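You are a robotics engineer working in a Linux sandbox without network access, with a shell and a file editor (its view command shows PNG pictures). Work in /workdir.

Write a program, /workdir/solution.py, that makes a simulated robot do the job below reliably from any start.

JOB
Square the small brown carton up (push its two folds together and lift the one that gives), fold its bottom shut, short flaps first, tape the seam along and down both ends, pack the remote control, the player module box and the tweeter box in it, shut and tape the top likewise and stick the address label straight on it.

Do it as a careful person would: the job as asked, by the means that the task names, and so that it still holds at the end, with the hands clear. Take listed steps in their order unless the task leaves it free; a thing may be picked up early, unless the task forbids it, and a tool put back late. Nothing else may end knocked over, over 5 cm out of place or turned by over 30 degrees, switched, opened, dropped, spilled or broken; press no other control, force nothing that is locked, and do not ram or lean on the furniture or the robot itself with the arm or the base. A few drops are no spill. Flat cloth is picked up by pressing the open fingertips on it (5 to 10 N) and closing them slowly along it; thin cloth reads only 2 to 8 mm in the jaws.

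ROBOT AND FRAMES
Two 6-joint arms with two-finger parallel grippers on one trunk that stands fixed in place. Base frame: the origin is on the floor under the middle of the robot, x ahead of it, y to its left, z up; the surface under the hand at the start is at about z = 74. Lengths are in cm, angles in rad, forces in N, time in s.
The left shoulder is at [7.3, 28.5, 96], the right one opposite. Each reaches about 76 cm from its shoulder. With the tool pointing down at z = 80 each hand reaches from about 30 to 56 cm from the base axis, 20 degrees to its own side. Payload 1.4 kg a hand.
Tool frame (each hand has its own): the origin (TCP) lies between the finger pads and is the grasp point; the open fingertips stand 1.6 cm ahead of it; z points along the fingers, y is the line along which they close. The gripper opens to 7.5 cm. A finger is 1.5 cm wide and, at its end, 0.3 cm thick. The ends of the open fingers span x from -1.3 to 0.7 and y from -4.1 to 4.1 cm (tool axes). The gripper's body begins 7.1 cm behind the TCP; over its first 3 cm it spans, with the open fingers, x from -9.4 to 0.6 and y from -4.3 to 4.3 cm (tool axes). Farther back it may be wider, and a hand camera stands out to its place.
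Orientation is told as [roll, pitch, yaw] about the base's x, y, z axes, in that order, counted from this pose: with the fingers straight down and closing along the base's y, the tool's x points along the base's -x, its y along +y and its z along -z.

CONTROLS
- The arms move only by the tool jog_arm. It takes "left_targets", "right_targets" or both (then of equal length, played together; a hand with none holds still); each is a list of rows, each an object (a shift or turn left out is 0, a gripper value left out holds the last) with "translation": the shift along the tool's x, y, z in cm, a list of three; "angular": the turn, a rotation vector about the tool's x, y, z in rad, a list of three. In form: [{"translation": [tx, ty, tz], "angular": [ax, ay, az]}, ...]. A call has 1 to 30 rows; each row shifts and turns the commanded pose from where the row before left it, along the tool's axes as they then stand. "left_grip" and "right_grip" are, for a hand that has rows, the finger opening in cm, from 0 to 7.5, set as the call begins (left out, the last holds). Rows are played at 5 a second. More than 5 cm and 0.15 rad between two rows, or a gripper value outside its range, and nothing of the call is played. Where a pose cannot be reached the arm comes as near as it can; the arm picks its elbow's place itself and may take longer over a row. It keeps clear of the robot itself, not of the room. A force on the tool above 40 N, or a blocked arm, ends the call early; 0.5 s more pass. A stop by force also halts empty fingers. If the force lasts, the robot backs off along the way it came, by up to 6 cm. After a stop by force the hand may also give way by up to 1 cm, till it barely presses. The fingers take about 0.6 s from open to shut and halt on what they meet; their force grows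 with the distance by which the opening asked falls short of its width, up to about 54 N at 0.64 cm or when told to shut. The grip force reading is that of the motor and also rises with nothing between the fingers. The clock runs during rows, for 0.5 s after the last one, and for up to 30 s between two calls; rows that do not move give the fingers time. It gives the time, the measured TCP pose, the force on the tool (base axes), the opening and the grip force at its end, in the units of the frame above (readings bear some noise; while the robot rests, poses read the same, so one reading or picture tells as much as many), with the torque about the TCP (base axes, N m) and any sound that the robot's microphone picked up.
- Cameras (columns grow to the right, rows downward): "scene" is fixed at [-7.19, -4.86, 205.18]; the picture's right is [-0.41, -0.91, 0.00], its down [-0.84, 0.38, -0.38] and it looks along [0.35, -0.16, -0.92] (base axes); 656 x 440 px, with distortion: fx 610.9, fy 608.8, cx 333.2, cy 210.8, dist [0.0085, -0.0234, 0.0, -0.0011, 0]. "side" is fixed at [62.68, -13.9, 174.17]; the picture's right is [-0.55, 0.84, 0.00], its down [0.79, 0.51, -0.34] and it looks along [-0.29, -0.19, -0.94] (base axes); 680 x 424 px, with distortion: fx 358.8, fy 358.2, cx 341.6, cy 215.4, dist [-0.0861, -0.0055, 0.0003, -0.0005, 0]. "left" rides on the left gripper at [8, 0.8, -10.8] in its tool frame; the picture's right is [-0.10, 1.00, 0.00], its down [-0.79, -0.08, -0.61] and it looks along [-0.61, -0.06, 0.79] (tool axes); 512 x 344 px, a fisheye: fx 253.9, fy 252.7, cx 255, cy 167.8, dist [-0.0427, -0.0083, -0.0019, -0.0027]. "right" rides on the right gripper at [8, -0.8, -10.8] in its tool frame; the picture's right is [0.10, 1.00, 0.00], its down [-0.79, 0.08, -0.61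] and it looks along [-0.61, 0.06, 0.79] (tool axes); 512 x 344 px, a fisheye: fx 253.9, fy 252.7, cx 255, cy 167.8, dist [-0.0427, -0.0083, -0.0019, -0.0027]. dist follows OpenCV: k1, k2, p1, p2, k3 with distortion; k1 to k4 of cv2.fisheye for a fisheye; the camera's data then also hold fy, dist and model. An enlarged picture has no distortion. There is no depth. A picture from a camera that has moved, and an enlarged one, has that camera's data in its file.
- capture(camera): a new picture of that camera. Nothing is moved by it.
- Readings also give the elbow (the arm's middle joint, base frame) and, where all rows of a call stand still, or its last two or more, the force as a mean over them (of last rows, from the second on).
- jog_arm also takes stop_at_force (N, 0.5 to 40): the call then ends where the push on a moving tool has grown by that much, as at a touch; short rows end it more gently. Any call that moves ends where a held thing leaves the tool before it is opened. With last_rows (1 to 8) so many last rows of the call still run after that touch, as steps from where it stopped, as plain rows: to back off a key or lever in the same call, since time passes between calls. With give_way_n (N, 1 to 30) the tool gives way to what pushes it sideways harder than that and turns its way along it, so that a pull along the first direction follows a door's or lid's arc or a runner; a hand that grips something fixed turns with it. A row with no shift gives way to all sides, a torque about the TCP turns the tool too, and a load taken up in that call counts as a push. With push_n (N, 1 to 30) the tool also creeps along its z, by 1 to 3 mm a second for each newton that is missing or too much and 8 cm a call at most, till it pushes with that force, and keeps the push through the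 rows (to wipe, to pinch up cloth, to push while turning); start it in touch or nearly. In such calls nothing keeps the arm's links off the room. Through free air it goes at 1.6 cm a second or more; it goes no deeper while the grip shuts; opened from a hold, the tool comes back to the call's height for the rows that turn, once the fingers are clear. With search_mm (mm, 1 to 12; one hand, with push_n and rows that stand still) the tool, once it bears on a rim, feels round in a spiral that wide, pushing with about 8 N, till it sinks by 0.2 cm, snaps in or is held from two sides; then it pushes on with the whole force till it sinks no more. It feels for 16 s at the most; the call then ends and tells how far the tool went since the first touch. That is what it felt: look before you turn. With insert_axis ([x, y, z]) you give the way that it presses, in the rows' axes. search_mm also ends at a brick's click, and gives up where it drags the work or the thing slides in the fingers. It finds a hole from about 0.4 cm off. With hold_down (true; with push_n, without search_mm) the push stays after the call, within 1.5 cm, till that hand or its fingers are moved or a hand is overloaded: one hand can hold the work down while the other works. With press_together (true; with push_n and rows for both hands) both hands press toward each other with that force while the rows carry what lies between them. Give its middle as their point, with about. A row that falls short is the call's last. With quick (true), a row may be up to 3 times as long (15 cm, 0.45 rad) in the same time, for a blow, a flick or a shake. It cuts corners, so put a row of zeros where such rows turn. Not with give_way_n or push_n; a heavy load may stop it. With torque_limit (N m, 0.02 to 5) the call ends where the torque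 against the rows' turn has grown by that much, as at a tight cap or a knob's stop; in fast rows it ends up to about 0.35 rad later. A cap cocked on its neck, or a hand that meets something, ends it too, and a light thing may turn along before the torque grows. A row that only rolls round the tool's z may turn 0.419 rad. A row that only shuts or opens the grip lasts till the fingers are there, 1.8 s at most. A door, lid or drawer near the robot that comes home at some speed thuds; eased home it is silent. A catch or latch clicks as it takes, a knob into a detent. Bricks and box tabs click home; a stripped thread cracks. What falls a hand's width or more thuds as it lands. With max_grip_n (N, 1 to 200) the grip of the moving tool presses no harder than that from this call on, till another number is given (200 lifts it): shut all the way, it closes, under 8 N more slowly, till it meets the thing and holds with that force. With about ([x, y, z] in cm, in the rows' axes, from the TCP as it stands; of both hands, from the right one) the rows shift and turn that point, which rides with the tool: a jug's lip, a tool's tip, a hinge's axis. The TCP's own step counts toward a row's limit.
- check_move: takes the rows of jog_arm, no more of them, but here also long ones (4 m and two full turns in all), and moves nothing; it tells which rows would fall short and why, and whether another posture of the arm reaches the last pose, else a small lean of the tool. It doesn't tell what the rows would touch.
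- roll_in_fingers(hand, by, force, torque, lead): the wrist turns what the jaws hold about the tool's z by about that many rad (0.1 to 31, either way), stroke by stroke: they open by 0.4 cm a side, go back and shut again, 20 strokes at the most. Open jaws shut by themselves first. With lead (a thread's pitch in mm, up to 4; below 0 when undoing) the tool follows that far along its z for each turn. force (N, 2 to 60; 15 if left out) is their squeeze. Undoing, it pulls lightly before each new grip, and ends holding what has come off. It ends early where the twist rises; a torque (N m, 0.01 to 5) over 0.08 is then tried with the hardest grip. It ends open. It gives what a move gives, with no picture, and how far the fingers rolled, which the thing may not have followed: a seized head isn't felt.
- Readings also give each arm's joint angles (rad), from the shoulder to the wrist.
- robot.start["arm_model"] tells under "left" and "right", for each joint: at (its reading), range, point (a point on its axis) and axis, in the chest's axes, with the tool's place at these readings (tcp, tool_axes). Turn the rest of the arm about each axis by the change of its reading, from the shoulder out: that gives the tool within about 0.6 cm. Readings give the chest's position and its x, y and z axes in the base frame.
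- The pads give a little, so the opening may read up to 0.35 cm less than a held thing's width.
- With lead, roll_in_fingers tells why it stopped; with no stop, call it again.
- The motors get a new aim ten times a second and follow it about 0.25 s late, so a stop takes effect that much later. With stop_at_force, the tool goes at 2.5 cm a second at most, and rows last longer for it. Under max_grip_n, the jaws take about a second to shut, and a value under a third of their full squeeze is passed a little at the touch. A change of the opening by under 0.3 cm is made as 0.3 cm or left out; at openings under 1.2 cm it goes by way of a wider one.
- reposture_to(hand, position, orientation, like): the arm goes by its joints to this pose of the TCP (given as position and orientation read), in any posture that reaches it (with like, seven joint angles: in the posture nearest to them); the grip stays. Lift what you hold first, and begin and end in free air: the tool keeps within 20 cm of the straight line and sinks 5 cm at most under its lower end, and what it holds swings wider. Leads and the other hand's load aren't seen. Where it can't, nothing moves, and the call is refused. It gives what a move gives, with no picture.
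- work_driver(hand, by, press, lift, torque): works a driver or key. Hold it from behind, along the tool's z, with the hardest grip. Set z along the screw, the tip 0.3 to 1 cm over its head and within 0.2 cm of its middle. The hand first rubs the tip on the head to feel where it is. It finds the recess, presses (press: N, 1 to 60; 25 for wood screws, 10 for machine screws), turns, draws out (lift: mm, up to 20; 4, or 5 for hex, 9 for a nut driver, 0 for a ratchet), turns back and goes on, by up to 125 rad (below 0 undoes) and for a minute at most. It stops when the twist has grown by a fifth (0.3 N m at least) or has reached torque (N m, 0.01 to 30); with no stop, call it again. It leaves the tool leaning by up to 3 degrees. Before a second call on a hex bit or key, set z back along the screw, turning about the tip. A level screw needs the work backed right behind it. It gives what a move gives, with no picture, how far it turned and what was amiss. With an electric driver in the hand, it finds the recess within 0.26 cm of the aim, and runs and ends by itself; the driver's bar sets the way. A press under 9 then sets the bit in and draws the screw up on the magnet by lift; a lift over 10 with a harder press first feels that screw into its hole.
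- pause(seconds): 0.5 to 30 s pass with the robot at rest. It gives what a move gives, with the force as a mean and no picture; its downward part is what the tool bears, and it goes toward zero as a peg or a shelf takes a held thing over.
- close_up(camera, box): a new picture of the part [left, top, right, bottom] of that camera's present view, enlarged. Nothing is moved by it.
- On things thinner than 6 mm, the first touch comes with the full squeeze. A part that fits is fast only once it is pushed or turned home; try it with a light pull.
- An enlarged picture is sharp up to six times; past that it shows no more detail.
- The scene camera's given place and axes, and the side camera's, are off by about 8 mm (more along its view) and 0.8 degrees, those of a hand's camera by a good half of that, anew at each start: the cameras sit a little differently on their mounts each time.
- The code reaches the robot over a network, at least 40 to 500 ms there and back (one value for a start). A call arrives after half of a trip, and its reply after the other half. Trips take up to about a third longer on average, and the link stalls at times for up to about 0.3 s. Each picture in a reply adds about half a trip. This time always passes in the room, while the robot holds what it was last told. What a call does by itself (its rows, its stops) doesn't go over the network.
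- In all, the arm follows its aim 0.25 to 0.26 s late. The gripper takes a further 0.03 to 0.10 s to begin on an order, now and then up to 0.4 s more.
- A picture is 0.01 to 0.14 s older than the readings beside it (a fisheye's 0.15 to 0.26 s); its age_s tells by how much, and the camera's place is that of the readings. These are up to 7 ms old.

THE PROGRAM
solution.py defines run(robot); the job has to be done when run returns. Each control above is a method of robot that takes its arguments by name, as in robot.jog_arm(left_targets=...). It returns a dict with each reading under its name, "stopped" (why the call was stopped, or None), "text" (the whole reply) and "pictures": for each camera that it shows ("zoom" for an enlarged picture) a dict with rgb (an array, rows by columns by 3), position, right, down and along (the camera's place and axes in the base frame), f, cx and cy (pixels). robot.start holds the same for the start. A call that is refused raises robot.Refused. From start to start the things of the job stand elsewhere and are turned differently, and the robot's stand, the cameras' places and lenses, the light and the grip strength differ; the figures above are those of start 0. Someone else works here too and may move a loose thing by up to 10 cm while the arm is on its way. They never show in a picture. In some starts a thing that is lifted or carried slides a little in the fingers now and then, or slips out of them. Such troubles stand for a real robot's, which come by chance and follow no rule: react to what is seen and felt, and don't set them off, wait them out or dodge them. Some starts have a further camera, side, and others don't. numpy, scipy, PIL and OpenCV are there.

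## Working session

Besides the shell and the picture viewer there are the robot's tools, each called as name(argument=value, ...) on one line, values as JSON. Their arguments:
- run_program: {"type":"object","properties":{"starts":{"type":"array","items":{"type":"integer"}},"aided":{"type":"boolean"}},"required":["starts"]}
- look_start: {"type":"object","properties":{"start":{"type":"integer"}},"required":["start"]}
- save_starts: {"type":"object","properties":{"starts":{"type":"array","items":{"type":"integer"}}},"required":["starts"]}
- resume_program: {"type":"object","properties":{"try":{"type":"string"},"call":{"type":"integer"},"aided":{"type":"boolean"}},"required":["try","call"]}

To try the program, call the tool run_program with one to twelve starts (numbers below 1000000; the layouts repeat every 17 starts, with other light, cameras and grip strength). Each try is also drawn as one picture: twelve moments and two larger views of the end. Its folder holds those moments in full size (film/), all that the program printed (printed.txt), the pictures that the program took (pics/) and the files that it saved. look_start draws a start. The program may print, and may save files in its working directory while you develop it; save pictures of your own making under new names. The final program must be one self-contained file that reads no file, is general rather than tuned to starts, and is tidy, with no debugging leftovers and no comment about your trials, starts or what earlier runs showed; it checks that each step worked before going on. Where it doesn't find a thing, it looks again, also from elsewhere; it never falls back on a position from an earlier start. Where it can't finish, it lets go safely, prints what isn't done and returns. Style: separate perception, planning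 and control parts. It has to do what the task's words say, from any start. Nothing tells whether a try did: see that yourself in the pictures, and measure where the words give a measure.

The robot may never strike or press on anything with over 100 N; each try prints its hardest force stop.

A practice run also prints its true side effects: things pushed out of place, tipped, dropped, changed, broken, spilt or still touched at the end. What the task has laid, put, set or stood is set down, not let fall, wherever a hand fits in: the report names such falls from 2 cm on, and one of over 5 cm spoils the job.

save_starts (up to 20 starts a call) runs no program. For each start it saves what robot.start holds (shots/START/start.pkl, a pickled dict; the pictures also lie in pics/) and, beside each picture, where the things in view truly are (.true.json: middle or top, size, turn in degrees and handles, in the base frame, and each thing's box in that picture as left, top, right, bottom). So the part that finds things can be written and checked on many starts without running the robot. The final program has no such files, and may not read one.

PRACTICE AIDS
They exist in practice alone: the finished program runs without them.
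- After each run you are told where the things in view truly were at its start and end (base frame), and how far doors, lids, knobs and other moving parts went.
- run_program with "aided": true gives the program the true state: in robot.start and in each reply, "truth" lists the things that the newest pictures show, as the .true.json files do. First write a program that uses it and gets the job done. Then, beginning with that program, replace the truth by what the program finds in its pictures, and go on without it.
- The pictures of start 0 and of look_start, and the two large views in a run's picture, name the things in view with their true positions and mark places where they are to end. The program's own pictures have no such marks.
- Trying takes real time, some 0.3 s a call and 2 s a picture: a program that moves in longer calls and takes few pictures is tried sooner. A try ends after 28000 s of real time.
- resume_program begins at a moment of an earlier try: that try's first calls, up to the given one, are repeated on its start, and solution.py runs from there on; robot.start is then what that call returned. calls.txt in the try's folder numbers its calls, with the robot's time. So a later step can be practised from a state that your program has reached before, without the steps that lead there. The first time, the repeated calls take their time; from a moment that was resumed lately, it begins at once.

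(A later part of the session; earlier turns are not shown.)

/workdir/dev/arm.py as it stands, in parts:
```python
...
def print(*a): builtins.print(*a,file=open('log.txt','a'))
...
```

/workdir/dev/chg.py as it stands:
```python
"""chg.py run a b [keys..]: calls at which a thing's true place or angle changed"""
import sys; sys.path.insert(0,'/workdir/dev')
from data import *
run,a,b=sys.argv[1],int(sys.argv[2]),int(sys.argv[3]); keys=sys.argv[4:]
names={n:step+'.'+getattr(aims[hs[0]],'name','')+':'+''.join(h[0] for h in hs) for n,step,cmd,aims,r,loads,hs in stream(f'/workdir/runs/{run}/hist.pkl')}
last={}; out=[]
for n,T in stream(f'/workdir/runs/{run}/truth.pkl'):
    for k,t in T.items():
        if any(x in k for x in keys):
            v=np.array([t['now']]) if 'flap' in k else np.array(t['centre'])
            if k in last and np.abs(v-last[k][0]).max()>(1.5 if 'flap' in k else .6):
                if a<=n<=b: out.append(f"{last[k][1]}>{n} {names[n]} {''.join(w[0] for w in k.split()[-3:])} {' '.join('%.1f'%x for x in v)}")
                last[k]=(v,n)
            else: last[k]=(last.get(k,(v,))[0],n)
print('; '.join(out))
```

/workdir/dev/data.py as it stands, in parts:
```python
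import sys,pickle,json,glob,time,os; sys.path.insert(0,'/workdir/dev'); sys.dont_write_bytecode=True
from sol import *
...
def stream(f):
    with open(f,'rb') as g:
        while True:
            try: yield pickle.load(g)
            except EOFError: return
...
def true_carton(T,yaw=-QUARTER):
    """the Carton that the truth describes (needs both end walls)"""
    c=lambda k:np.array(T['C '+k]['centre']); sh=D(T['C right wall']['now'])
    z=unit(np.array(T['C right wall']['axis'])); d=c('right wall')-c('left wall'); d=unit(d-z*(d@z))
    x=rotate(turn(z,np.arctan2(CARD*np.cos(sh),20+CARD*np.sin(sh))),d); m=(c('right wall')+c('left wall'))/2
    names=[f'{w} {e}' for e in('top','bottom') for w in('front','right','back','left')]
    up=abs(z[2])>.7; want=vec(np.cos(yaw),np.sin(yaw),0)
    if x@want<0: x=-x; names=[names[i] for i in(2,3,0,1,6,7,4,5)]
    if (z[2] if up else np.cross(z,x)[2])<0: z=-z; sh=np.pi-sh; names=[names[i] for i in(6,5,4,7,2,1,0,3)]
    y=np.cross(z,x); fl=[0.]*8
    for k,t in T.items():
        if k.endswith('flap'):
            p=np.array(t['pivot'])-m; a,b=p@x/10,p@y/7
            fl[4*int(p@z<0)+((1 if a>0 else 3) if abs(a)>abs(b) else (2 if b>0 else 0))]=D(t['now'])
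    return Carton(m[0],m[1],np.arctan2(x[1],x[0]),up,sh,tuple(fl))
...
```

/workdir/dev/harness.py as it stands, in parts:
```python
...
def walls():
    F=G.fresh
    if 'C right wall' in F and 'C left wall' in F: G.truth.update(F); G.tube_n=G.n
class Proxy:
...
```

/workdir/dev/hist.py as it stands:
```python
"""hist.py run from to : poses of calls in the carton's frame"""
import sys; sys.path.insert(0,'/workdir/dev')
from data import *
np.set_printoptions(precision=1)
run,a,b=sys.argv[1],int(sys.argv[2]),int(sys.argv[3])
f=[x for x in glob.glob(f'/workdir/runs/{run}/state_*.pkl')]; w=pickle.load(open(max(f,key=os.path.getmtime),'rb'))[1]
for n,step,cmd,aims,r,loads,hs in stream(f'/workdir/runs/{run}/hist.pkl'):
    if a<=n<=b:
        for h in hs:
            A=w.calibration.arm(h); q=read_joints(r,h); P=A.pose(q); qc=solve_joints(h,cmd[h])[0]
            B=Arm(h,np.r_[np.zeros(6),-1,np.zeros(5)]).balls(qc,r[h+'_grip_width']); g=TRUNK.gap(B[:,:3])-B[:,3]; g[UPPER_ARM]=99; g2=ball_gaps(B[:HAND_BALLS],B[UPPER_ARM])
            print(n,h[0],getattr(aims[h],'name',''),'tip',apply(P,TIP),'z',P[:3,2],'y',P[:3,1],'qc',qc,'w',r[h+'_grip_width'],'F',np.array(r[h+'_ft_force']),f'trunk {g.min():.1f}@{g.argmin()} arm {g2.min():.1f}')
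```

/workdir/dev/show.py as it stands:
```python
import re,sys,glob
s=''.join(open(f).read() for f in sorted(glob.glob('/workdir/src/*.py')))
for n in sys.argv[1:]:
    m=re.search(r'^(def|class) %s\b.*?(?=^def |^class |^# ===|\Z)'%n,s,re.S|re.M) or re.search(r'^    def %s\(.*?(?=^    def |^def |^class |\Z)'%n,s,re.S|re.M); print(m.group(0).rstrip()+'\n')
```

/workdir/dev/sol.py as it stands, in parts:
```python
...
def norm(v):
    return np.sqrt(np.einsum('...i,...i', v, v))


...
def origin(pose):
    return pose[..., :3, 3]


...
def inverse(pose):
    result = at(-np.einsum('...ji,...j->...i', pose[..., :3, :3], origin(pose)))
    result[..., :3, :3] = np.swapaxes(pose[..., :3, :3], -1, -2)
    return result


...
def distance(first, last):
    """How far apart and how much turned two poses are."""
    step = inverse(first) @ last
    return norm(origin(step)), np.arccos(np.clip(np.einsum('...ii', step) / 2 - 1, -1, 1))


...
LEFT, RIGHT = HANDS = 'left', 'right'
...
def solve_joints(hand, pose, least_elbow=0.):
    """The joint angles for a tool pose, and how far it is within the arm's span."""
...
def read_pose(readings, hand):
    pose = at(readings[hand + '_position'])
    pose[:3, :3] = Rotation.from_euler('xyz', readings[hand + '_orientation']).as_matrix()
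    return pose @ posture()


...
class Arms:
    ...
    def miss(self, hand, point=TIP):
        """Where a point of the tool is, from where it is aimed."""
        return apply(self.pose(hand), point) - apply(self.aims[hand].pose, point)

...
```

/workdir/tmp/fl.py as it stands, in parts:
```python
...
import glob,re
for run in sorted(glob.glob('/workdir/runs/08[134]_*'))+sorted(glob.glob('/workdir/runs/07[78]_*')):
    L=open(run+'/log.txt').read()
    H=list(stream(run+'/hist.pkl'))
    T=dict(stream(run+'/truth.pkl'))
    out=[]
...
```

View /workdir/tmp/a.png

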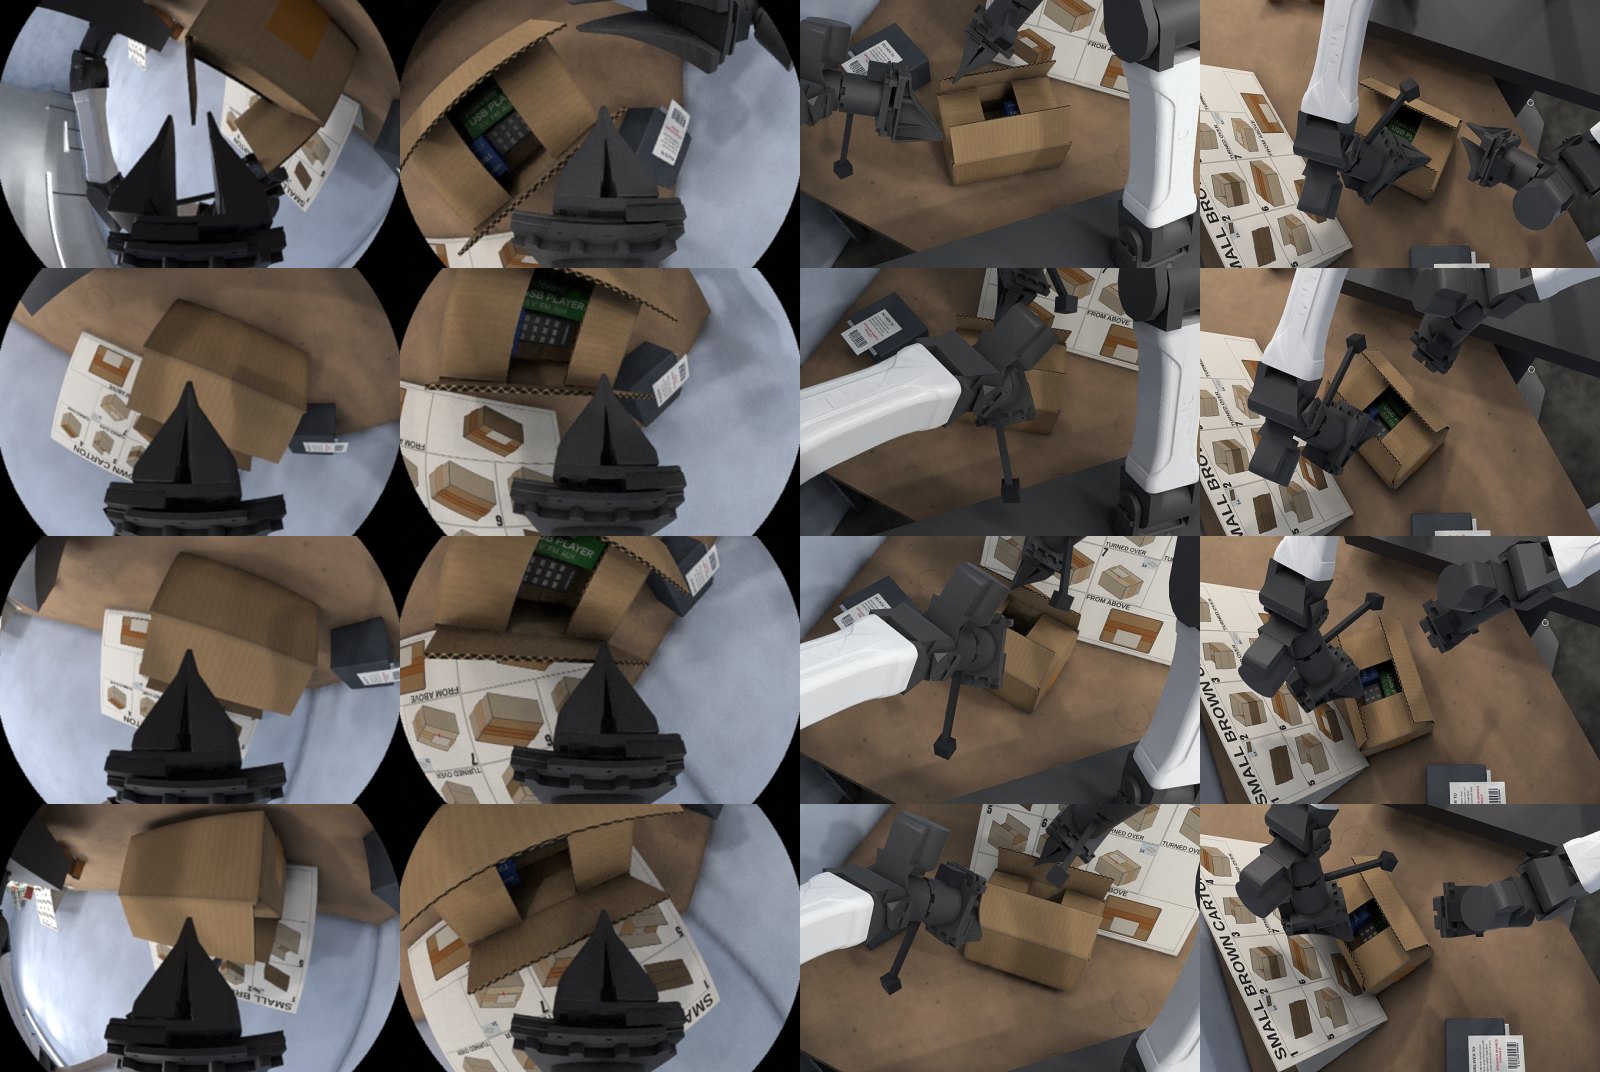

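```bash
cd /workdir; grep -n "CREASING_PLACE\b.*=\|^CREASING_ANGLES\|^CREASED" src/*.py; python3 dev/show.py on_flap far_postures; cat > tmp/hk.py <<'E'
"""carton moved by free travel (unnamed moves)"""
import sys; sys.path.insert(0,'/workdir/dev')
from data import *
for run in sorted(glob.glob('/workdir/runs/07[78]_*'))+sorted(glob.glob('/workdir/runs/08[134]_*')):
    H=list(stream(run+'/hist.pkl'))
    T=dict(stream(run+'/truth.pkl'))
    out=[]; last=None; prev=''
    for n,s,cmd,aims,r,loads,hs in H:
        t=T[n]; name=getattr(aims[hs[0]],'name','')
        if 'C right wall' in t and 'C left wall' in t:
            v=np.array([t['C right wall']['centre'],t['C left wall']['centre']])
            free=all(norm(aims[h].wrench)==0 for h in hs)
            if last is not None and last[1]==pn and name in('','ready','leave') and free and norm(v-last[0]).max()>1.5: out.append(f"{n}{s}:{prev}>{name}:{norm(v-last[0]).max():.0f}")
            last=(v,n)
        pn=n; prev=name or prev
    print(run.split('/')[-1].replace('_start','/'),' '.join(out))
E
python3 tmp/hk.py
```

```text
src/d2_plans.py:265:CREASED, CREASING_PLACE, CREASING_ANGLES = 1.05, vec(7.5, 0, 5.2), span(.2, 1.45, .25)
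def on_flap(carton, flap, angle, postures, place, force=0., point=TIP):
    """A fingertip on a flap at this angle. Its place is along the hinge, off the flap's face, and up the flap."""
    face = carton.hinges()[flap] @ turn(X, -angle)
    normal = rotate(face, -Y)
    pose = touch(apply(face, place * [1, -1, 1]) + CARD / 2 * normal, normal, attitude(carton.foot) @ postures, point)
    return pushing(pose, -force * normal, point)

def far_postures(carton, place):
    """Postures in which the right fingertips can push on this place of the far flap, as their angles, and the liking for them."""
    yaw, tilt, lean = grid(span(.7, 2.3, .4), span(-.5, .5, .2), span(.3, .9, .2))
    fingers = place_balls(on_flap(carton, FAR, .3, posture(yaw, tilt, lean), place).pose, np.vstack([FINGER_BALLS[3:], GRIPPER_BALLS]))
    crowded = np.maximum(fingers[..., 3] - carton.folded({FAR: .3}).boxes().gap(fingers[..., :3]), 0).max(1)
    return yaw, tilt, lean, -abs(lean - .6) - 2 * tilt - 2 * crowded

077/15 180square:bend>leave:7 562up2:swing>:3
077/55 58square:lift>leave:6 93square:bend>leave:6
077/56 120square:lift>leave:6 134square:bend>leave:8 148square:bend>leave:7
077/57 119square:lift>leave:6 133square:bend>leave:6
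077/62 100square:lift>leave:6 114square:bend>leave:6
077/63 60square:lift>leave:6 74square:bend>leave:6
077/66 132square:bend>leave:6 146square:bend>leave:6
077/70 102square:lift>leave:6 116square:bend>leave:7
077/75 154square:lift>leave:7 169square:lift>leave:4 183square:bend>leave:7
077/77 58square:lift>leave:6 72square:bend>leave:6
077/78 84square:lift>leave:6 98square:bend>leave:6
077/81 110square:lift>leave:6 124square:bend>leave:7 446up2:lower>leave:5
078/68 133square:lift>leave:6 147square:bend>leave:7 161square:bend>leave:6
078/69 101square:lift>leave:6 115square:bend>leave:6
078/71 114square:lift>leave:6 128square:bend>leave:6 453up2:lower>leave:4
078/73 119square:lift>leave:5 133square:bend>leave:7
078/74 125square:lift>leave:6 139square:bend>leave:6
078/75 119square:lift>leave:6 133square:bend>leave:7
078/76 211square:lift>leave:5 216square:leave>:5 230square:bend>leave:7 244square:bend>leave:7
078/79 106square:lift>leave:6 120square:bend>leave:7
078/82 89room:slide>leave:3 120square:lift>leave:6 134square:bend>leave:7
078/83 133square:bend>leave:7
078/84 124square:lift>leave:6 138square:bend>leave:6
078/92 220square:lift>leave:8 235square:lift>leave:8 249square:bend>leave:10 264square:bend>leave:6
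081/103 102square:lift>leave:6 116square:bend>leave:7 467up2:lower>leave:3
081/106 58square:lift>leave:6 72square:bend>leave:7
081/200 81square:lift>leave:6 95square:bend>leave:7 415up2:lower>leave:7
081/201 140square:lift>leave:6 154square:bend>leave:7 478up2:lower>leave:2
081/202 131square:lift>leave:6 145square:bend>leave:6
081/206 79square:lift>leave:6 93square:bend>leave:6
081/209 123square:lift>leave:6 137square:bend>leave:7 151square:bend>leave:7
081/211 93room:slide>leave:2 139square:lift>leave:6 153square:bend>leave:7
081/212 156square:lift>leave:3 175square:bend>leave:6
081/214 79square:lift>leave:6 93square:bend>leave:6 107square:bend>leave:6 427up2:lower>leave:4
081/215 115square:lift>leave:6 129square:bend>leave:6
081/216 74square:bend>leave:7 398up2:lower>leave:2
083/300 100square:lift>leave:6 114square:bend>leave:7 128square:bend>leave:7
083/301 72square:bend>leave:7
083/305 126square:lift>leave:6 140square:bend>leave:6
083/312 117square:lift>leave:6 131square:bend>leave:7 367about1:slide>leave:2
083/313 110square:lift>leave:4 129square:bend>leave:6
083/314 119square:lift>leave:6 133square:bend>leave:6
083/315 58square:lift>leave:6 72square:bend>leave:7 415up2:lower>leave:4
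083/316 79square:lift>leave:6 93square:bend>leave:7
083/317 116square:lift>leave:6 130square:bend>leave:7
083/318 87square:lift>leave:6 101square:bend>leave:6
083/319 85square:lift>leave:6 99square:bend>leave:7 423up2:lower>leave:7
083/321 121square:lift>leave:5 135square:bend>leave:7
084/320 124room:slide>leave:2 140square:lift>leave:6 154square:bend>leave:7 479up2:lower>leave:2
084/323 146square:lift>leave:6 160square:bend>leave:7
084/325 79square:lift>leave:6 93square:bend>leave:6
084/326 116square:lift>leave:6 130square:bend>leave:7 451up2:lower>leave:5
084/327 44square:lift>leave:6 58square:bend>leave:7
084/328 120square:lift>leave:6 134square:bend>leave:7
084/329 116square:lift>leave:6 130square:bend>leave:6 144square:bend>leave:6
084/330 153square:lift>leave:6 167square:bend>leave:6 739seal3:ease>leave:2 771seal3:ease>leave:2 803seal3:ease>leave:2 835seal3:ease>leave:2 879seal3:ease>leave:2 911seal3:ease>leave:2 943seal3:ease>leave:2
084/331 142square:strain>:2 144square:strain>leave:2 161square:lift>leave:6 175square:bend>leave:7 189square:bend>leave:7
084/338 276square:bend>leave:8
084/345 119square:lift>leave:6 133square:bend>leave:6 147square:bend>leave:6
084/347 246square:lift>leave:6 260square:bend>leave:7 854seal3:leave>:8 859seal3:leave>:9 879seal3:leave>ready:3
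```

```bash
cd /workdir && python3 dev/chg.py 084_start347 98 260 "right wall" "feeder" "label" "tweeter"| cut -c1-2500; python3 dev/hist.py 084_start347 103 143 | cut -c1-60; python3 dev/show.py squeezing
```

```text
106>107 square.pinch:lr Crw 25.1 -38.2 75.4; 108>109 square.lift:lr Crw 21.3 -43.6 74.6; 120>121 square.pinch:lr Crw 21.8 -43.8 75.4; 122>123 square.strain:lr Crw 21.1 -43.0 76.4; 123>124 square.lift:lr al 53.2 -5.0 81.5; 123>124 square.lift:lr Crw 20.3 -44.0 74.5; 110>124 square.lift:lr lf 55.2 -7.6 77.7; 124>125 square.leave:lr al 54.3 -3.1 81.5; 124>125 square.leave:lr lf 55.8 -6.0 77.7; 133>134 square.pinch:lr Crw 20.2 -42.7 75.8; 134>135 square.squeeze:lr Crw 19.7 -42.1 76.4; 136>137 square.lift:lr Crw 21.3 -32.5 74.7; 137>138 square.leave:lr al 55.0 -2.0 81.5; 137>138 square.leave:lr lf 56.1 -5.1 77.7; 138>142 square.:lr tb 37.7 5.1 75.8; 137>161 square.:lr Crw 25.9 -24.6 74.8; 161>242 square.lower:lr Crw 24.7 -37.8 74.4; 242>243 square.pinch:lr Crw 24.6 -37.6 75.5; 244>245 square.lift:lr Crw 28.4 -32.8 81.2; 245>246 square.leave:lr Crw 28.3 -37.6 80.3; 251>256 square.lower:lr Crw 28.1 -37.3 79.6; 256>257 square.push:lr Crw 31.9 -33.8 81.2; 257>258 square.clear:lr Crw 32.1 -33.0 81.0; 258>259 square.bend:lr Crw 34.6 -28.6 79.4; 259>260 square.leave:lr Crw 31.0 -34.3 81.4
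106 l lower tip [ 39.2 -13.8  73.9] z [ 0.3 -0.5 -0.8] y [-0
106 r lower tip [ 20.5 -47.1  74.1] z [ 0.1  0.6 -0.8] y [0.
107 l pinch tip [ 38.6 -14.9  74.4] z [ 0.3 -0.5 -0.8] y [-0
107 r pinch tip [ 20.9 -45.   76.4] z [ 0.1  0.6 -0.8] y [0.
108 l squeeze tip [ 38.5 -15.3  74.6] z [ 0.3 -0.5 -0.8] y [
108 r squeeze tip [ 20.3 -44.3  77. ] z [ 0.   0.6 -0.8] y [
109 l lift tip [ 37.1 -17.3  75.5] z [ 0.2 -0.6 -0.8] y [-0.
109 r lift tip [ 27.3 -35.2  87.6] z [ 0.1  0.6 -0.8] y [0.1
110 l leave tip [ 39.7 -13.6  76. ] z [ 0.3 -0.5 -0.8] y [-0
110 r leave tip [ 21.1 -46.   82.6] z [ 0.1  0.6 -0.8] y [0.
115 l  tip [ 36.  -18.2  78.4] z [-0.2 -0.6 -0.8] y [ 0.2  0
115 r  tip [ 17.1 -52.5  78.3] z [-0.2  0.6 -0.8] y [-0.2  0
120 l lower tip [ 35.3 -18.8  74.1] z [-0.2 -0.5 -0.8] y [ 0
120 r lower tip [ 17.5 -52.4  74. ] z [-0.2  0.6 -0.8] y [-0
121 l pinch tip [ 33.9 -20.2  74.4] z [-0.2 -0.5 -0.8] y [ 0
121 r pinch tip [ 17.8 -50.8  76.2] z [-0.2  0.6 -0.8] y [-0
122 l squeeze tip [ 33.7 -20.5  74.5] z [-0.2 -0.5 -0.8] y [
122 r squeeze tip [ 17.3 -50.1  76.7] z [-0.2  0.6 -0.8] y [
123 l strain tip [ 33.6 -20.8  74.8] z [-0.2 -0.6 -0.8] y [ 
123 r strain tip [ 16.6 -48.9  78.2] z [-0.2  0.6 -0.7] y [-
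124 l lift tip [ 38.7 -13.   74. ] z [-0.1 -0.4 -0.9] y [ 0.
124 r lift tip [ 19.2 -47.9  82.2] z [-0.3  0.1 -0.9] y [-0.
125 l leave tip [38.9 -8.4 74.6] z [-0.1 -0.3 -0.9] y [ 0.2 
125 r leave tip [ 17.  -61.2  83.2] z [-0.3  0.1 -0.9] y [-0
129 l  tip [42.9 -6.6 76.6] z [ 0.  -0.2 -1. ] y [ 0.1  1.  
129 r  tip [ 15.8 -65.   80.9] z [-0.4 -0.  -0.9] y [-0.6  0
133 l lower tip [ 35.3 -19.6  74. ] z [-0.2 -0.6 -0.8] y [ 0
133 r lower tip [ 16.9 -52.3  73.9] z [-0.2  0.5 -0.8] y [-0
134 l pinch tip [ 34.7 -20.8  74.5] z [-0.2 -0.6 -0.8] y [ 0
134 r pinch tip [ 16.9 -50.   76.9] z [-0.3  0.5 -0.8] y [-0
135 l squeeze tip [ 34.6 -21.1  74.5] z [-0.2 -0.6 -0.8] y [
135 r squeeze tip [ 16.1 -48.6  78.2] z [-0.3  0.6 -0.7] y [
136 l strain tip [ 34.4 -21.5  74.7] z [-0.2 -0.6 -0.8] y [ 
136 r strain tip [ 15.7 -48.   78.8] z [-0.3  0.6 -0.7] y [-
137 l lift tip [ 41.3 -12.8  74.1] z [ 0.  -0.4 -0.9] y [ 0.
137 r lift tip [ 19.  -47.2  83.7] z [-0.4  0.1 -0.9] y [-0.
138 l leave tip [41.4 -8.8 75.2] z [-0.  -0.3 -0.9] y [ 0.2 
138 r leave tip [ 16.1 -60.4  84.6] z [-0.5  0.1 -0.9] y [-0
142 l  tip [42.6 -3.9 80.3] z [ 0.4 -0.  -0.9] y [0.7 0.6 0.
142 r  tip [ 24.3 -43.5  74. ] z [-0.1 -0.4 -0.9] y [-0.4  0
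143 l  tip [46.7  8.2 84.8] z [ 0.5  0.4 -0.8] y [0.5 0.6 0.
def squeezing(carton, higher=0.):
    """The fingertips push the two folds together, and the right one lifts its fold as it gives.

    A push opens the tube only between its two layers. So each hand leans outward and
    stands on the table with one finger, which puts the other one's edge at that height.
    """
    frame, lean, yaw = lower_wall(carton), .62, span(-1, 1, .2)
    ways = {}
    for hand, side in SIDE.items():
        def fold(angle):
            return vec(side * LENGTH / 2, 0, CARD) + (side > 0) * WIDTH * vec(np.cos(angle), 0, np.sin(angle))

        def aim(angle, force=0., down=0., off=vec()):
            pose = frame @ tip_at(fold(angle) + off * [side, 1, 1], posture(QUARTER + yaw, 0, side * lean), edge)
            return pushing(pose, rotate(frame, -side * force * vec(np.cos(.41 * angle), 0, np.sin(.41 * angle)) - down * Z), edge)

        opening = max((fold(FLAT)[2] + higher) / np.sin(lean) - 2 * TIP_HALF[1], 0)
        edge, rest = TIP + side * (opening / 2 + TIP_HALF[1]) * Y, 2. * (side < 0)
        ways[hand] = Ways(opening, -2 * yaw ** 2, ready=[aim(FLAT, off=vec(2, 0, 4))],
                          lower=[aim(FLAT, off=1.6 * X), aim(FLAT, down=4, off=1.6 * X)],
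                          pinch=[aim(FLAT, 3, 4), aim(FLAT, 10, 4), aim(.17, 10, rest)],
                          squeeze=[aim(.17, 17, rest)], strain=[aim(.17, 25, rest)],
                          lift=[aim(*step, rest) for step in ((.22, 17), (.34, 15), (.52, 12), (.78, 8), (1.05, 5), (1.35, 4))],
                          leave=[aim(1.2), aim(.55), aim(.5, off=vec(2, 0, 2))])
    return ways
```

```bash
cd /workdir && cat > tmp/st.py <<'E'
"""big leads at the end of a call, and the miss two calls later"""
import sys; sys.path.insert(0,'/workdir/dev')
from data import *
rows=[]
for run in sorted(glob.glob('/workdir/runs/07[1-9]_*'))+sorted(glob.glob('/workdir/runs/08[134]_*')):
    if not os.path.exists(run+'/hist.pkl'): continue
    try: H=list(stream(run+'/hist.pkl'))
    except Exception as e: continue
    for i,(n,s,cmd,aims,r,loads,hs) in enumerate(H[:-3]):
        name=getattr(aims[hs[0]],'name','')
        if s=='square' and getattr(H[i+1][3][LEFT],'name','')=='lift' and name!='lift':
            lead=[distance(cmd[h],read_pose(r,h)) for h in HANDS]
            j=H[i+2]; miss=[distance(j[2][h],read_pose(j[4],h))[0] for h in HANDS]
            rows.append((max(l[0] for l in lead),f"{run.split('/')[-1].replace('_start','/')} {n} {name} lead {lead[0][0]:.1f},{lead[0][1]:.2f} {lead[1][0]:.1f},{lead[1][1]:.2f} F {norm(r['left_ft_force']):.0f} {norm(r['right_ft_force']):.0f} miss {miss[0]:.1f} {miss[1]:.1f}",name,max(miss)))
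rows.sort()
for l,t,name,m in rows:
    if name=='strain' or m>1.5 or l>rows[-25][0]: print(t)
print(len(rows))
E
python3 tmp/st.py; sed -n 121,126p runs/084_start347/calls.txt
```

```text
073/58 136 squeeze lead 3.8,0.16 3.4,0.16 F 17 17 miss 3.5 15.1
073/24 177 squeeze lead 4.0,0.16 3.5,0.17 F 18 18 miss 3.4 15.1
072/24 109 squeeze lead 4.1,0.16 3.3,0.16 F 19 17 miss 3.4 15.1
071/15 128 squeeze lead 4.1,0.15 3.9,0.18 F 17 19 miss 3.5 12.2
072/8 117 squeeze lead 4.2,0.15 3.8,0.17 F 19 18 miss 3.6 13.2
072/30 74 squeeze lead 4.3,0.16 4.3,0.18 F 16 20 miss 3.7 12.9
078/84 122 squeeze lead 4.4,0.16 4.2,0.18 F 18 21 miss 3.8 13.5
074/56 122 squeeze lead 4.5,0.14 3.8,0.16 F 17 19 miss 3.7 12.9
073/22 113 squeeze lead 4.5,0.19 3.8,0.16 F 21 21 miss 3.7 13.1
073/30 77 squeeze lead 4.5,0.15 4.0,0.17 F 21 18 miss 3.7 13.0
074/67 118 squeeze lead 4.6,0.15 3.9,0.17 F 22 21 miss 4.0 13.5
072/19 79 squeeze lead 4.0,0.15 4.6,0.17 F 19 18 miss 3.8 13.5
073/53 78 squeeze lead 4.3,0.15 4.6,0.17 F 16 22 miss 3.8 13.5
078/73 117 squeeze lead 4.6,0.16 3.4,0.15 F 20 20 miss 3.8 13.2
077/70 100 squeeze lead 4.1,0.16 4.7,0.17 F 19 19 miss 3.8 13.6
071/5 114 squeeze lead 4.7,0.17 3.0,0.14 F 18 17 miss 4.1 13.0
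077/56 118 squeeze lead 4.7,0.16 3.3,0.14 F 22 21 miss 3.9 13.2
077/77 56 squeeze lead 4.3,0.16 4.7,0.15 F 18 18 miss 3.5 13.8
083/315 56 squeeze lead 4.0,0.16 4.7,0.17 F 19 22 miss 3.4 13.7
081/214 77 squeeze lead 4.7,0.15 4.7,0.20 F 20 21 miss 3.7 13.0
073/61 76 squeeze lead 4.5,0.15 4.8,0.20 F 20 21 miss 3.7 13.1
084/325 77 squeeze lead 4.1,0.15 4.8,0.18 F 19 21 miss 3.4 13.8
072/26 78 squeeze lead 4.2,0.16 4.8,0.17 F 17 19 miss 3.5 13.7
084/345 117 squeeze lead 4.8,0.16 3.5,0.15 F 21 19 miss 4.1 13.1
072/34 117 squeeze lead 4.9,0.16 4.3,0.17 F 22 21 miss 3.5 13.2
078/79 104 squeeze lead 4.9,0.17 4.8,0.20 F 21 22 miss 3.7 13.3
083/305 124 squeeze lead 4.9,0.18 4.2,0.18 F 21 18 miss 3.7 13.3
071/17 131 squeeze lead 4.9,0.14 4.9,0.20 F 25 21 miss 3.9 13.2
073/60 73 squeeze lead 3.9,0.15 4.9,0.17 F 21 21 miss 3.4 13.6
074/64 77 squeeze lead 4.8,0.18 4.9,0.20 F 20 21 miss 3.6 13.1
081/209 121 squeeze lead 4.9,0.16 3.5,0.15 F 19 16 miss 4.0 13.3
084/331 159 squeeze lead 4.9,0.15 5.0,0.22 F 21 22 miss 4.0 13.3
078/69 99 squeeze lead 5.0,0.16 4.3,0.18 F 23 23 miss 3.7 13.5
077/78 82 squeeze lead 5.0,0.16 4.2,0.18 F 21 17 miss 3.8 13.0
081/206 77 squeeze lead 4.0,0.16 5.0,0.19 F 21 19 miss 3.6 13.5
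078/68 131 squeeze lead 5.0,0.15 4.6,0.19 F 20 21 miss 3.9 13.3
081/215 113 squeeze lead 5.0,0.18 4.9,0.20 F 22 21 miss 3.7 13.2
071/10 74 squeeze lead 5.1,0.18 4.2,0.18 F 18 17 miss 4.0 12.7
083/321 119 squeeze lead 4.1,0.16 5.1,0.22 F 21 21 miss 3.4 13.1
081/201 138 squeeze lead 5.1,0.17 4.9,0.20 F 20 21 miss 3.8 13.1
071/11 91 squeeze lead 5.1,0.15 4.0,0.17 F 19 19 miss 4.1 13.1
081/200 79 squeeze lead 4.8,0.18 5.1,0.20 F 22 19 miss 3.6 13.1
072/20 114 squeeze lead 5.1,0.17 4.9,0.20 F 20 21 miss 3.9 13.5
074/52 101 squeeze lead 5.1,0.17 4.4,0.18 F 22 17 miss 4.1 13.7
072/22 172 squeeze lead 5.1,0.16 3.8,0.17 F 21 19 miss 3.9 13.2
072/16 114 squeeze lead 5.2,0.18 4.4,0.20 F 21 20 miss 3.7 13.5
083/319 83 squeeze lead 5.2,0.19 5.0,0.20 F 21 21 miss 3.7 13.0
083/301 56 squeeze lead 4.9,0.18 5.2,0.25 F 22 20 miss 3.9 13.1
084/320 138 squeeze lead 4.8,0.17 5.2,0.21 F 18 20 miss 3.6 13.0
084/323 144 squeeze lead 4.9,0.16 5.2,0.21 F 21 21 miss 3.6 13.5
073/20 116 squeeze lead 5.2,0.16 4.7,0.19 F 21 19 miss 3.8 13.7
077/81 108 squeeze lead 4.7,0.17 5.2,0.21 F 19 20 miss 3.7 12.7
071/31 152 squeeze lead 5.2,0.15 3.6,0.16 F 22 20 miss 3.9 12.7
071/4 109 squeeze lead 5.3,0.16 4.4,0.19 F 19 21 miss 3.7 13.1
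083/318 85 squeeze lead 5.3,0.20 4.3,0.15 F 22 21 miss 3.6 13.4
071/1 118 squeeze lead 5.3,0.15 3.4,0.15 F 22 16 miss 4.1 13.3
083/316 77 squeeze lead 5.3,0.17 4.2,0.19 F 18 23 miss 4.0 12.9
083/300 98 squeeze lead 5.3,0.19 5.3,0.22 F 21 21 miss 3.6 13.3
084/326 114 squeeze lead 5.3,0.17 5.2,0.22 F 18 22 miss 3.9 13.6
073/51 115 squeeze lead 5.4,0.16 4.6,0.19 F 20 19 miss 3.9 13.6
072/48 110 squeeze lead 5.4,0.16 4.5,0.19 F 18 19 miss 4.0 12.8
077/62 98 squeeze lead 5.1,0.18 5.4,0.22 F 21 18 miss 3.7 13.4
081/103 100 squeeze lead 5.5,0.17 4.3,0.19 F 23 17 miss 3.9 13.6
073/65 110 squeeze lead 5.5,0.16 4.3,0.18 F 20 21 miss 4.1 12.7
078/71 112 squeeze lead 5.4,0.17 5.5,0.23 F 19 17 miss 3.7 13.6
084/328 118 squeeze lead 5.5,0.21 5.3,0.20 F 19 20 miss 4.0 13.2
071/12 75 squeeze lead 4.2,0.15 5.5,0.16 F 22 20 miss 3.5 13.7
084/331 125 squeeze lead 5.5,0.17 4.5,0.21 F 20 20 miss 4.2 13.8
074/54 136 squeeze lead 5.5,0.18 5.5,0.23 F 24 23 miss 3.9 13.7
073/15 119 squeeze lead 3.6,0.13 5.6,0.26 F 16 14 miss 3.4 13.5
077/15 164 squeeze lead 5.3,0.20 5.6,0.25 F 17 19 miss 3.7 12.2
074/51 119 squeeze lead 5.6,0.17 4.7,0.20 F 19 17 miss 3.8 13.2
083/314 102 squeeze lead 5.6,0.17 4.5,0.21 F 20 20 miss 4.2 13.9
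083/317 114 squeeze lead 4.7,0.18 5.7,0.23 F 19 19 miss 3.5 13.3
077/63 58 squeeze lead 5.7,0.21 5.0,0.23 F 23 20 miss 3.8 13.2
078/76 179 squeeze lead 5.7,0.17 4.2,0.20 F 20 19 miss 4.3 13.9
081/216 58 squeeze lead 5.8,0.22 5.1,0.24 F 23 23 miss 4.0 13.3
083/312 115 squeeze lead 5.8,0.17 5.1,0.21 F 21 19 miss 4.0 13.5
074/65 137 squeeze lead 5.9,0.17 4.4,0.19 F 23 18 miss 4.1 12.6
074/59 103 squeeze lead 5.9,0.19 4.8,0.22 F 19 20 miss 4.1 13.8
081/202 129 squeeze lead 5.0,0.20 6.0,0.26 F 19 21 miss 3.8 12.2
074/66 118 squeeze lead 5.5,0.20 6.1,0.26 F 20 19 miss 3.7 12.2
078/82 118 squeeze lead 6.1,0.17 4.5,0.19 F 28 20 miss 4.1 12.8
074/15 122 squeeze lead 5.4,0.21 6.1,0.26 F 19 20 miss 3.6 12.4
077/66 116 squeeze lead 5.5,0.21 6.1,0.25 F 22 22 miss 3.7 12.3
081/212 139 squeeze lead 6.1,0.19 4.7,0.21 F 20 20 miss 4.3 13.7
072/15 186 squeeze lead 3.2,0.12 6.1,0.28 F 16 14 miss 3.4 13.9
078/83 117 squeeze lead 5.1,0.19 6.1,0.25 F 21 19 miss 3.8 12.5
084/329 114 squeeze lead 6.1,0.18 5.3,0.23 F 19 19 miss 4.5 13.3
081/211 107 squeeze lead 6.2,0.21 5.5,0.23 F 22 26 miss 3.6 14.8
072/6 91 squeeze lead 6.2,0.19 5.1,0.22 F 20 22 miss 4.1 13.5
074/58 123 squeeze lead 6.2,0.20 5.0,0.21 F 26 22 miss 4.0 14.7
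071/6 89 squeeze lead 6.5,0.17 5.1,0.21 F 19 18 miss 4.3 13.5
078/92 203 squeeze lead 6.5,0.21 5.4,0.23 F 20 23 miss 4.1 14.7
084/338 260 squeeze lead 5.5,0.21 6.5,0.27 F 20 18 miss 3.5 12.5
077/57 117 squeeze lead 6.5,0.18 5.2,0.22 F 22 20 miss 4.2 13.4
077/55 56 squeeze lead 6.6,0.19 4.5,0.20 F 21 21 miss 4.3 13.6
073/58 151 strain lead 6.9,0.27 5.4,0.27 F 27 27 miss 3.6 15.0
078/74 123 squeeze lead 6.9,0.19 5.2,0.22 F 21 20 miss 4.5 13.5
081/106 56 squeeze lead 7.1,0.20 4.5,0.21 F 23 20 miss 4.4 13.6
078/92 125 squeeze lead 7.1,0.23 5.3,0.21 F 23 23 miss 4.2 14.8
084/330 151 squeeze lead 7.1,0.24 5.2,0.22 F 24 22 miss 4.5 14.6
073/24 192 strain lead 7.1,0.28 5.7,0.28 F 29 28 miss 3.4 14.8
083/313 108 squeeze lead 7.2,0.23 5.1,0.22 F 26 24 miss 4.4 14.6
084/347 244 squeeze lead 7.2,0.22 4.9,0.20 F 24 24 miss 4.5 14.8
084/347 108 squeeze lead 7.2,0.24 5.1,0.21 F 21 25 miss 4.2 14.7
084/327 42 squeeze lead 7.3,0.19 4.4,0.19 F 20 20 miss 4.8 13.4
078/75 117 squeeze lead 7.3,0.23 5.5,0.23 F 23 25 miss 4.3 14.5
077/75 137 squeeze lead 7.3,0.24 5.5,0.23 F 25 22 miss 4.3 14.6
083/314 117 strain lead 9.1,0.29 7.4,0.35 F 27 28 miss 4.0 13.5
078/76 194 strain lead 9.3,0.28 6.9,0.32 F 28 31 miss 3.9 13.4
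078/92 233 strain lead 9.8,0.33 9.5,0.40 F 32 36 miss 3.7 14.6
084/347 123 strain lead 9.9,0.30 8.8,0.38 F 29 30 miss 13.6 22.5
078/76 209 strain lead 9.9,0.30 6.6,0.31 F 30 24 miss 4.0 13.2
081/212 154 strain lead 9.9,0.31 7.6,0.35 F 27 28 miss 4.2 13.3
078/92 218 strain lead 10.0,0.31 9.2,0.39 F 28 31 miss 3.9 14.4
074/58 183 strain lead 10.2,0.35 9.8,0.43 F 26 29 miss 3.7 14.1
074/58 138 strain lead 10.3,0.34 9.1,0.40 F 30 31 miss 3.8 14.5
081/211 122 strain lead 10.4,0.34 8.6,0.38 F 31 32 miss 3.8 14.5
074/58 168 strain lead 10.5,0.35 9.2,0.39 F 35 28 miss 3.9 14.3
074/58 153 strain lead 10.6,0.34 8.9,0.39 F 28 32 miss 3.8 14.3
084/347 136 strain lead 10.9,0.30 7.9,0.34 F 35 33 miss 15.2 21.8
077/75 152 strain lead 11.3,0.37 9.5,0.41 F 29 31 miss 4.0 14.5
081/211 137 strain lead 11.3,0.37 9.2,0.40 F 35 32 miss 3.8 14.5
077/75 167 strain lead 12.0,0.39 9.9,0.43 F 32 33 miss 4.1 14.4
078/92 140 strain lead 12.2,0.38 7.9,0.34 F 28 33 miss 4.3 14.5
126
121 237.3 s jog_arm
122 238.8 s jog_arm
123 240.6 s jog_arm
124 247.0 s jog_arm
125 250.1 s jog_arm
126 250.8 s capture
```

```bash
cd /workdir && cat > tmp/st2.py <<'E'
import sys; sys.path.insert(0,'/workdir/dev')
from data import *
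np.set_printoptions(precision=2)
for n,s,cmd,aims,r,loads,hs in stream('/workdir/runs/084_start347/hist.pkl'):
    if n in(122,123,124,125,129,133):
        print(n,getattr(aims[LEFT],'name',''),r['stopped'],r['clock'],[k for k in r if not k.startswith(('left','right','chest'))])
        for h in HANDS: print('  ',h[0],'cmd before',origin(cmd[h]).round(1),'qc',solve_joints(h,cmd[h])[0],'read',r[h+'_position'],'aim',origin(aims[h].pose).round(1),r[h+'_ft_force'])
E
python3 tmp/st2.py; cat runs/084_start347/printed.txt | head; grep -h -o "TEXT.*" runs/08*/log.txt | sed -E 's/[0-9.]+/N/g' | sort | uniq -c | sort -rn | cut -c1-170 | head -20
```

```text
122 squeeze None 238.8 ['stopped', 'clock', 'head pan, tilt']
   l cmd before [ 29.9 -23.8  78.8] qc [-0.94  1.28  0.8   0.57  0.66 -0.75] read [33.19, -20.1, 76.67] aim [ 34.7 -19.2  75.4] [-0.1, 28.9, 3.2]
   r cmd before [ 16.5 -48.3  77.6] qc [-1.06  0.73  1.92  1.12 -0.26 -1.34] read [14.45, -53.56, 76.77] aim [ 18.3 -51.6  77.5] [-12.6, -15.0, 4.1]
123 strain None 240.6 ['stopped', 'clock', 'head pan, tilt']
   l cmd before [ 26.6 -26.4  81.4] qc [-0.99  1.27  0.79  0.5   0.77 -0.78] read [33.08, -20.37, 76.92] aim [ 34.7 -19.2  75.4] [26.8, 12.2, -1.6]
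   r cmd before [ 17.4 -44.4  79. ] qc [-1.04  0.75  1.94  1.22 -0.4  -1.31] read [13.68, -52.3, 78.02] aim [ 18.3 -51.6  77.5] [-15.6, -24.3, 9.0]
124 lift None 247.0 ['stopped', 'clock', 'head pan, tilt']
   l cmd before [ 22.7 -28.6  84.6] qc [-1.05  1.26  0.78  0.43  0.88 -0.81] read [38.04, -12.9, 76.12] aim [ 34.7 -19.2  75.4] [-6.2, -8.7, 1.1]
   r cmd before [ 18.6 -40.7  81.4] qc [-1.02  0.77  1.97  1.32 -0.55 -1.28] read [17.89, -50.6, 83.67] aim [ 23.6 -42.2  88.8] [1.5, -1.6, -0.2]
125 leave None 250.1 ['stopped', 'clock', 'head pan, tilt']
   l cmd before [ 33. -21.  77.] qc [-0.88  1.28  0.82  0.62  0.58 -0.72] read [38.26, -8.45, 76.66] aim [ 35.7 -17.4  77.4] [-1.6, -11.1, -0.6]
   r cmd before [ 22.4 -43.2  87.4] qc [-0.75  0.31  2.    1.23 -0.33 -1.1 ] read [14.7, -64.28, 85.58] aim [ 18.1 -52.   83.9] [-2.9, 5.7, -1.6]
129  None 255.8 ['stopped', 'clock', 'head pan, tilt']
   l cmd before [ 35.3 -17.8  78.4] qc [-0.82  1.21  0.88  0.68  0.55 -0.67] read [42.14, -6.83, 78.59] aim [ 35.2 -18.1  79.5] [-5.9, 5.1, 0.6]
   r cmd before [ 14.8 -54.9  82.7] qc [-1.11  0.57  1.82  1.2  -0.06 -1.4 ] read [13.4, -67.94, 83.62] aim [ 16.3 -53.5  79.8] [0.3, 0.7, 2.0]
133 lower None 263.6 ['stopped', 'clock', 'head pan, tilt']
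   l cmd before [42.2 -6.7 78.6] qc [-0.69  1.08  0.97  0.87  0.17 -0.67] read [34.77, -19.2, 76.14] aim [ 35.1 -18.5  75.5] [6.6, -6.7, 4.6]
   r cmd before [ 13.3 -67.9  83.5] qc [-1.1   0.55  1.85  0.76  0.41 -1.76] read [14.13, -55.86, 74.31] aim [ 16.6 -53.2  75.8] [0.4, -2.4, 2.1]
      9 TEXT stop N (right hand): the held thing left the tool
      8 TEXT right: row N (row N: meets the robot's body; short by N cm and N rad)
      8 TEXT right: row N (row N: meets the other arm; short by N cm and N rad)
      6 TEXT stop N (right hand): the force on the tool passed its limit at N N
      2 TEXT the right forearm leant on something, up to N N
      2 TEXT stop N (left hand): the held thing left the tool
      2 TEXT heard: thud / stop N (right hand): the held thing left the tool
      1 TEXT stop N (right hand): the arm was blocked (hand on something outside)
      1 TEXT stop N (left hand): the force on the tool passed its limit at N N
      1 TEXT left: row N (row N: joint N at its end (N is at the shoulder); short by N cm and N rad)
```

```bash
cd /workdir && cat > tmp/st.py <<'E'
"""big leads at the end of a call, and the miss two calls later"""
import sys; sys.path.insert(0,'/workdir/dev')
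from data import *
rows=[]
for run in sorted(glob.glob('/workdir/runs/07[1-9]_*'))+sorted(glob.glob('/workdir/runs/08[134]_*')):
    if not os.path.exists(run+'/hist.pkl'): continue
    try: H=list(stream(run+'/hist.pkl'))
    except Exception as e: continue
    for i,(n,s,cmd,aims,r,loads,hs) in enumerate(H[:-4]):
        name=getattr(aims[hs[0]],'name','')
        lead=[distance(H[i+1][2][h],read_pose(r,h)) for h in HANDS]
        if max(l[0] for l in lead)>11:
            j=H[i+2]; miss=[distance(H[i+3][2][h],read_pose(j[4],h))[0] for h in HANDS]
            rows.append((max(l[0] for l in lead),f"{run.split('/')[-1].replace('_start','/')} {n} {name} lead {lead[0][0]:.1f},{lead[0][1]:.2f} {lead[1][0]:.1f},{lead[1][1]:.2f} F {norm(r['left_ft_force']):.0f} {norm(r['right_ft_force']):.0f} miss {miss[0]:.1f} {miss[1]:.1f}",name,max(miss)))
rows.sort()
for l,t,name,m in rows[-24:]: print(t)
print(len(rows))
E
python3 tmp/st.py
```

```text
071/4 285 lower lead 17.5,0.55 0.6,0.01 F 20 5 miss 17.5 1.5
071/4 949 press lead 17.5,0.53 3.4,0.13 F 19 5 miss 17.5 6.5
071/4 953 climb lead 17.5,0.53 3.4,0.13 F 19 3 miss 0.3 6.5
071/4 290 lower lead 17.5,0.55 0.5,0.02 F 19 5 miss 17.5 2.1
071/4 291 lift lead 17.5,0.55 1.5,0.07 F 20 6 miss 17.5 3.8
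071/4 920 press lead 17.5,0.53 0.3,0.01 F 21 2 miss 17.5 0.2
071/4 293  lead 17.5,0.55 2.1,0.07 F 21 6 miss 17.5 3.8
071/4 294  lead 17.5,0.55 3.8,0.14 F 20 1 miss 16.0 5.0
071/4 299 ready lead 17.5,0.55 3.8,0.13 F 21 6 miss 17.4 3.5
071/4 274 press lead 17.5,0.55 2.7,0.08 F 20 7 miss 17.5 0.3
071/4 424 press lead 17.6,0.55 6.4,0.22 F 19 9 miss 0.4 6.3
071/4 419 press lead 17.6,0.55 3.4,0.13 F 20 5 miss 17.6 6.4
071/4 423 climb lead 17.6,0.55 3.5,0.13 F 19 5 miss 0.4 6.4
071/4 390 press lead 17.6,0.55 0.1,0.01 F 20 2 miss 17.6 0.1
071/4 401 lower lead 17.6,0.56 0.5,0.00 F 21 6 miss 17.7 1.4
071/4 406 lower lead 17.6,0.56 0.6,0.01 F 20 5 miss 17.7 2.3
071/4 395  lead 17.6,0.56 0.4,0.01 F 20 5 miss 17.6 0.5
071/4 396  lead 17.6,0.56 0.1,0.01 F 21 2 miss 17.6 0.6
071/4 407 lift lead 17.7,0.56 1.4,0.07 F 20 10 miss 17.7 3.7
071/4 409  lead 17.7,0.56 2.3,0.08 F 21 4 miss 17.7 3.7
071/4 415 ready lead 17.7,0.56 3.7,0.13 F 20 3 miss 17.6 3.4
071/4 410  lead 17.7,0.56 3.7,0.14 F 19 6 miss 16.2 5.0
077/75 167 strain lead 18.2,0.60 14.4,0.65 F 32 33 miss 0.2 0.3
078/92 140 strain lead 18.2,0.59 11.9,0.54 F 28 33 miss 0.3 0.3
5643
```

```bash
cd /workdir && cat > tmp/st2.py <<'E'
import sys; sys.path.insert(0,'/workdir/dev')
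from data import *
np.set_printoptions(precision=2)
H=list(stream('/workdir/runs/084_start347/hist.pkl')); I={h[0]:i for i,h in enumerate(H)}
for n in(123,136):
  i=I[n]
  for h in HANDS:
    c=read_pose(H[i][4],h)@inverse(H[i+1][2][h])@H[i+3][2][h]
    print(n,h,origin(c),H[i+2][4][h+'_position'],distance(c,read_pose(H[i+2][4],h)), H[i][4][h+'_ft_force'],H[i][4][h+'_torque'])
E
python3 tmp/st2.py; grep -rh "stops so far" runs/0[0-6]*/printed.txt runs/0[0-6]*/log.txt 2>/dev/null | sed -E 's/^[0-9]+ //' | sort | uniq -c | sort -rn | head -8 | cut -c1-260
```

```text
123 left [42.86 -5.59 77.15] [38.26, -8.45, 76.66] (np.float64(5.439818675488806), np.float64(0.16526028789644798)) [26.8, 12.2, -1.6] [0.25, 0.01, -0.23]
123 right [ 14.65 -64.63  86.09] [14.7, -64.28, 85.58] (np.float64(0.6247963556036055), np.float64(0.013064620700637816)) [-15.6, -24.3, 9.0] [0.5, -0.03, -0.2]
136 left [43.83 -6.19 77.2 ] [40.67, -8.81, 77.2] (np.float64(4.1089408287673095), np.float64(0.13389385166297424)) [5.1, 34.8, 0.6] [0.34, -0.45, 0.11]
136 right [ 13.94 -63.46  86.86] [14.1, -63.31, 86.65] (np.float64(0.3021897732787172), np.float64(0.0075626161374546955)) [-15.7, -28.7, 4.4] [0.28, 0.64, -0.03]
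      7 TEXT stops so far: 3, the hardest at 40 N
      7 TEXT stops so far: 2, the hardest at 40 N
      7 TEXT stops so far: 1, the hardest at 40 N
      1 stops so far: 1
      1 TEXT the right forearm leant on something, up to 26 N / stops so far: 4, the hardest at 40 N / stopped in row 10 (right hand): the arm was blocked (hand on something outside); the commanded pose is now the
      1 TEXT the right forearm leant on something, up to 25 N / stops so far: 2, the hardest at 40 N / stopped in row 9 (right hand): the arm was blocked (hand on something outside); the commanded pose is now the
      1 TEXT the right forearm leant on something, up to 24 N / stops so far: 3, the hardest at 40 N / stopped in row 9 (right hand): the arm was blocked (hand on something outside); the commanded pose is now the
      1 TEXT the left forearm leant on something, up to 31 N / stops so far: 1 / stopped in row 5 (left hand): the arm was blocked (forearm on something outside); the commanded pose is now the measured one
```

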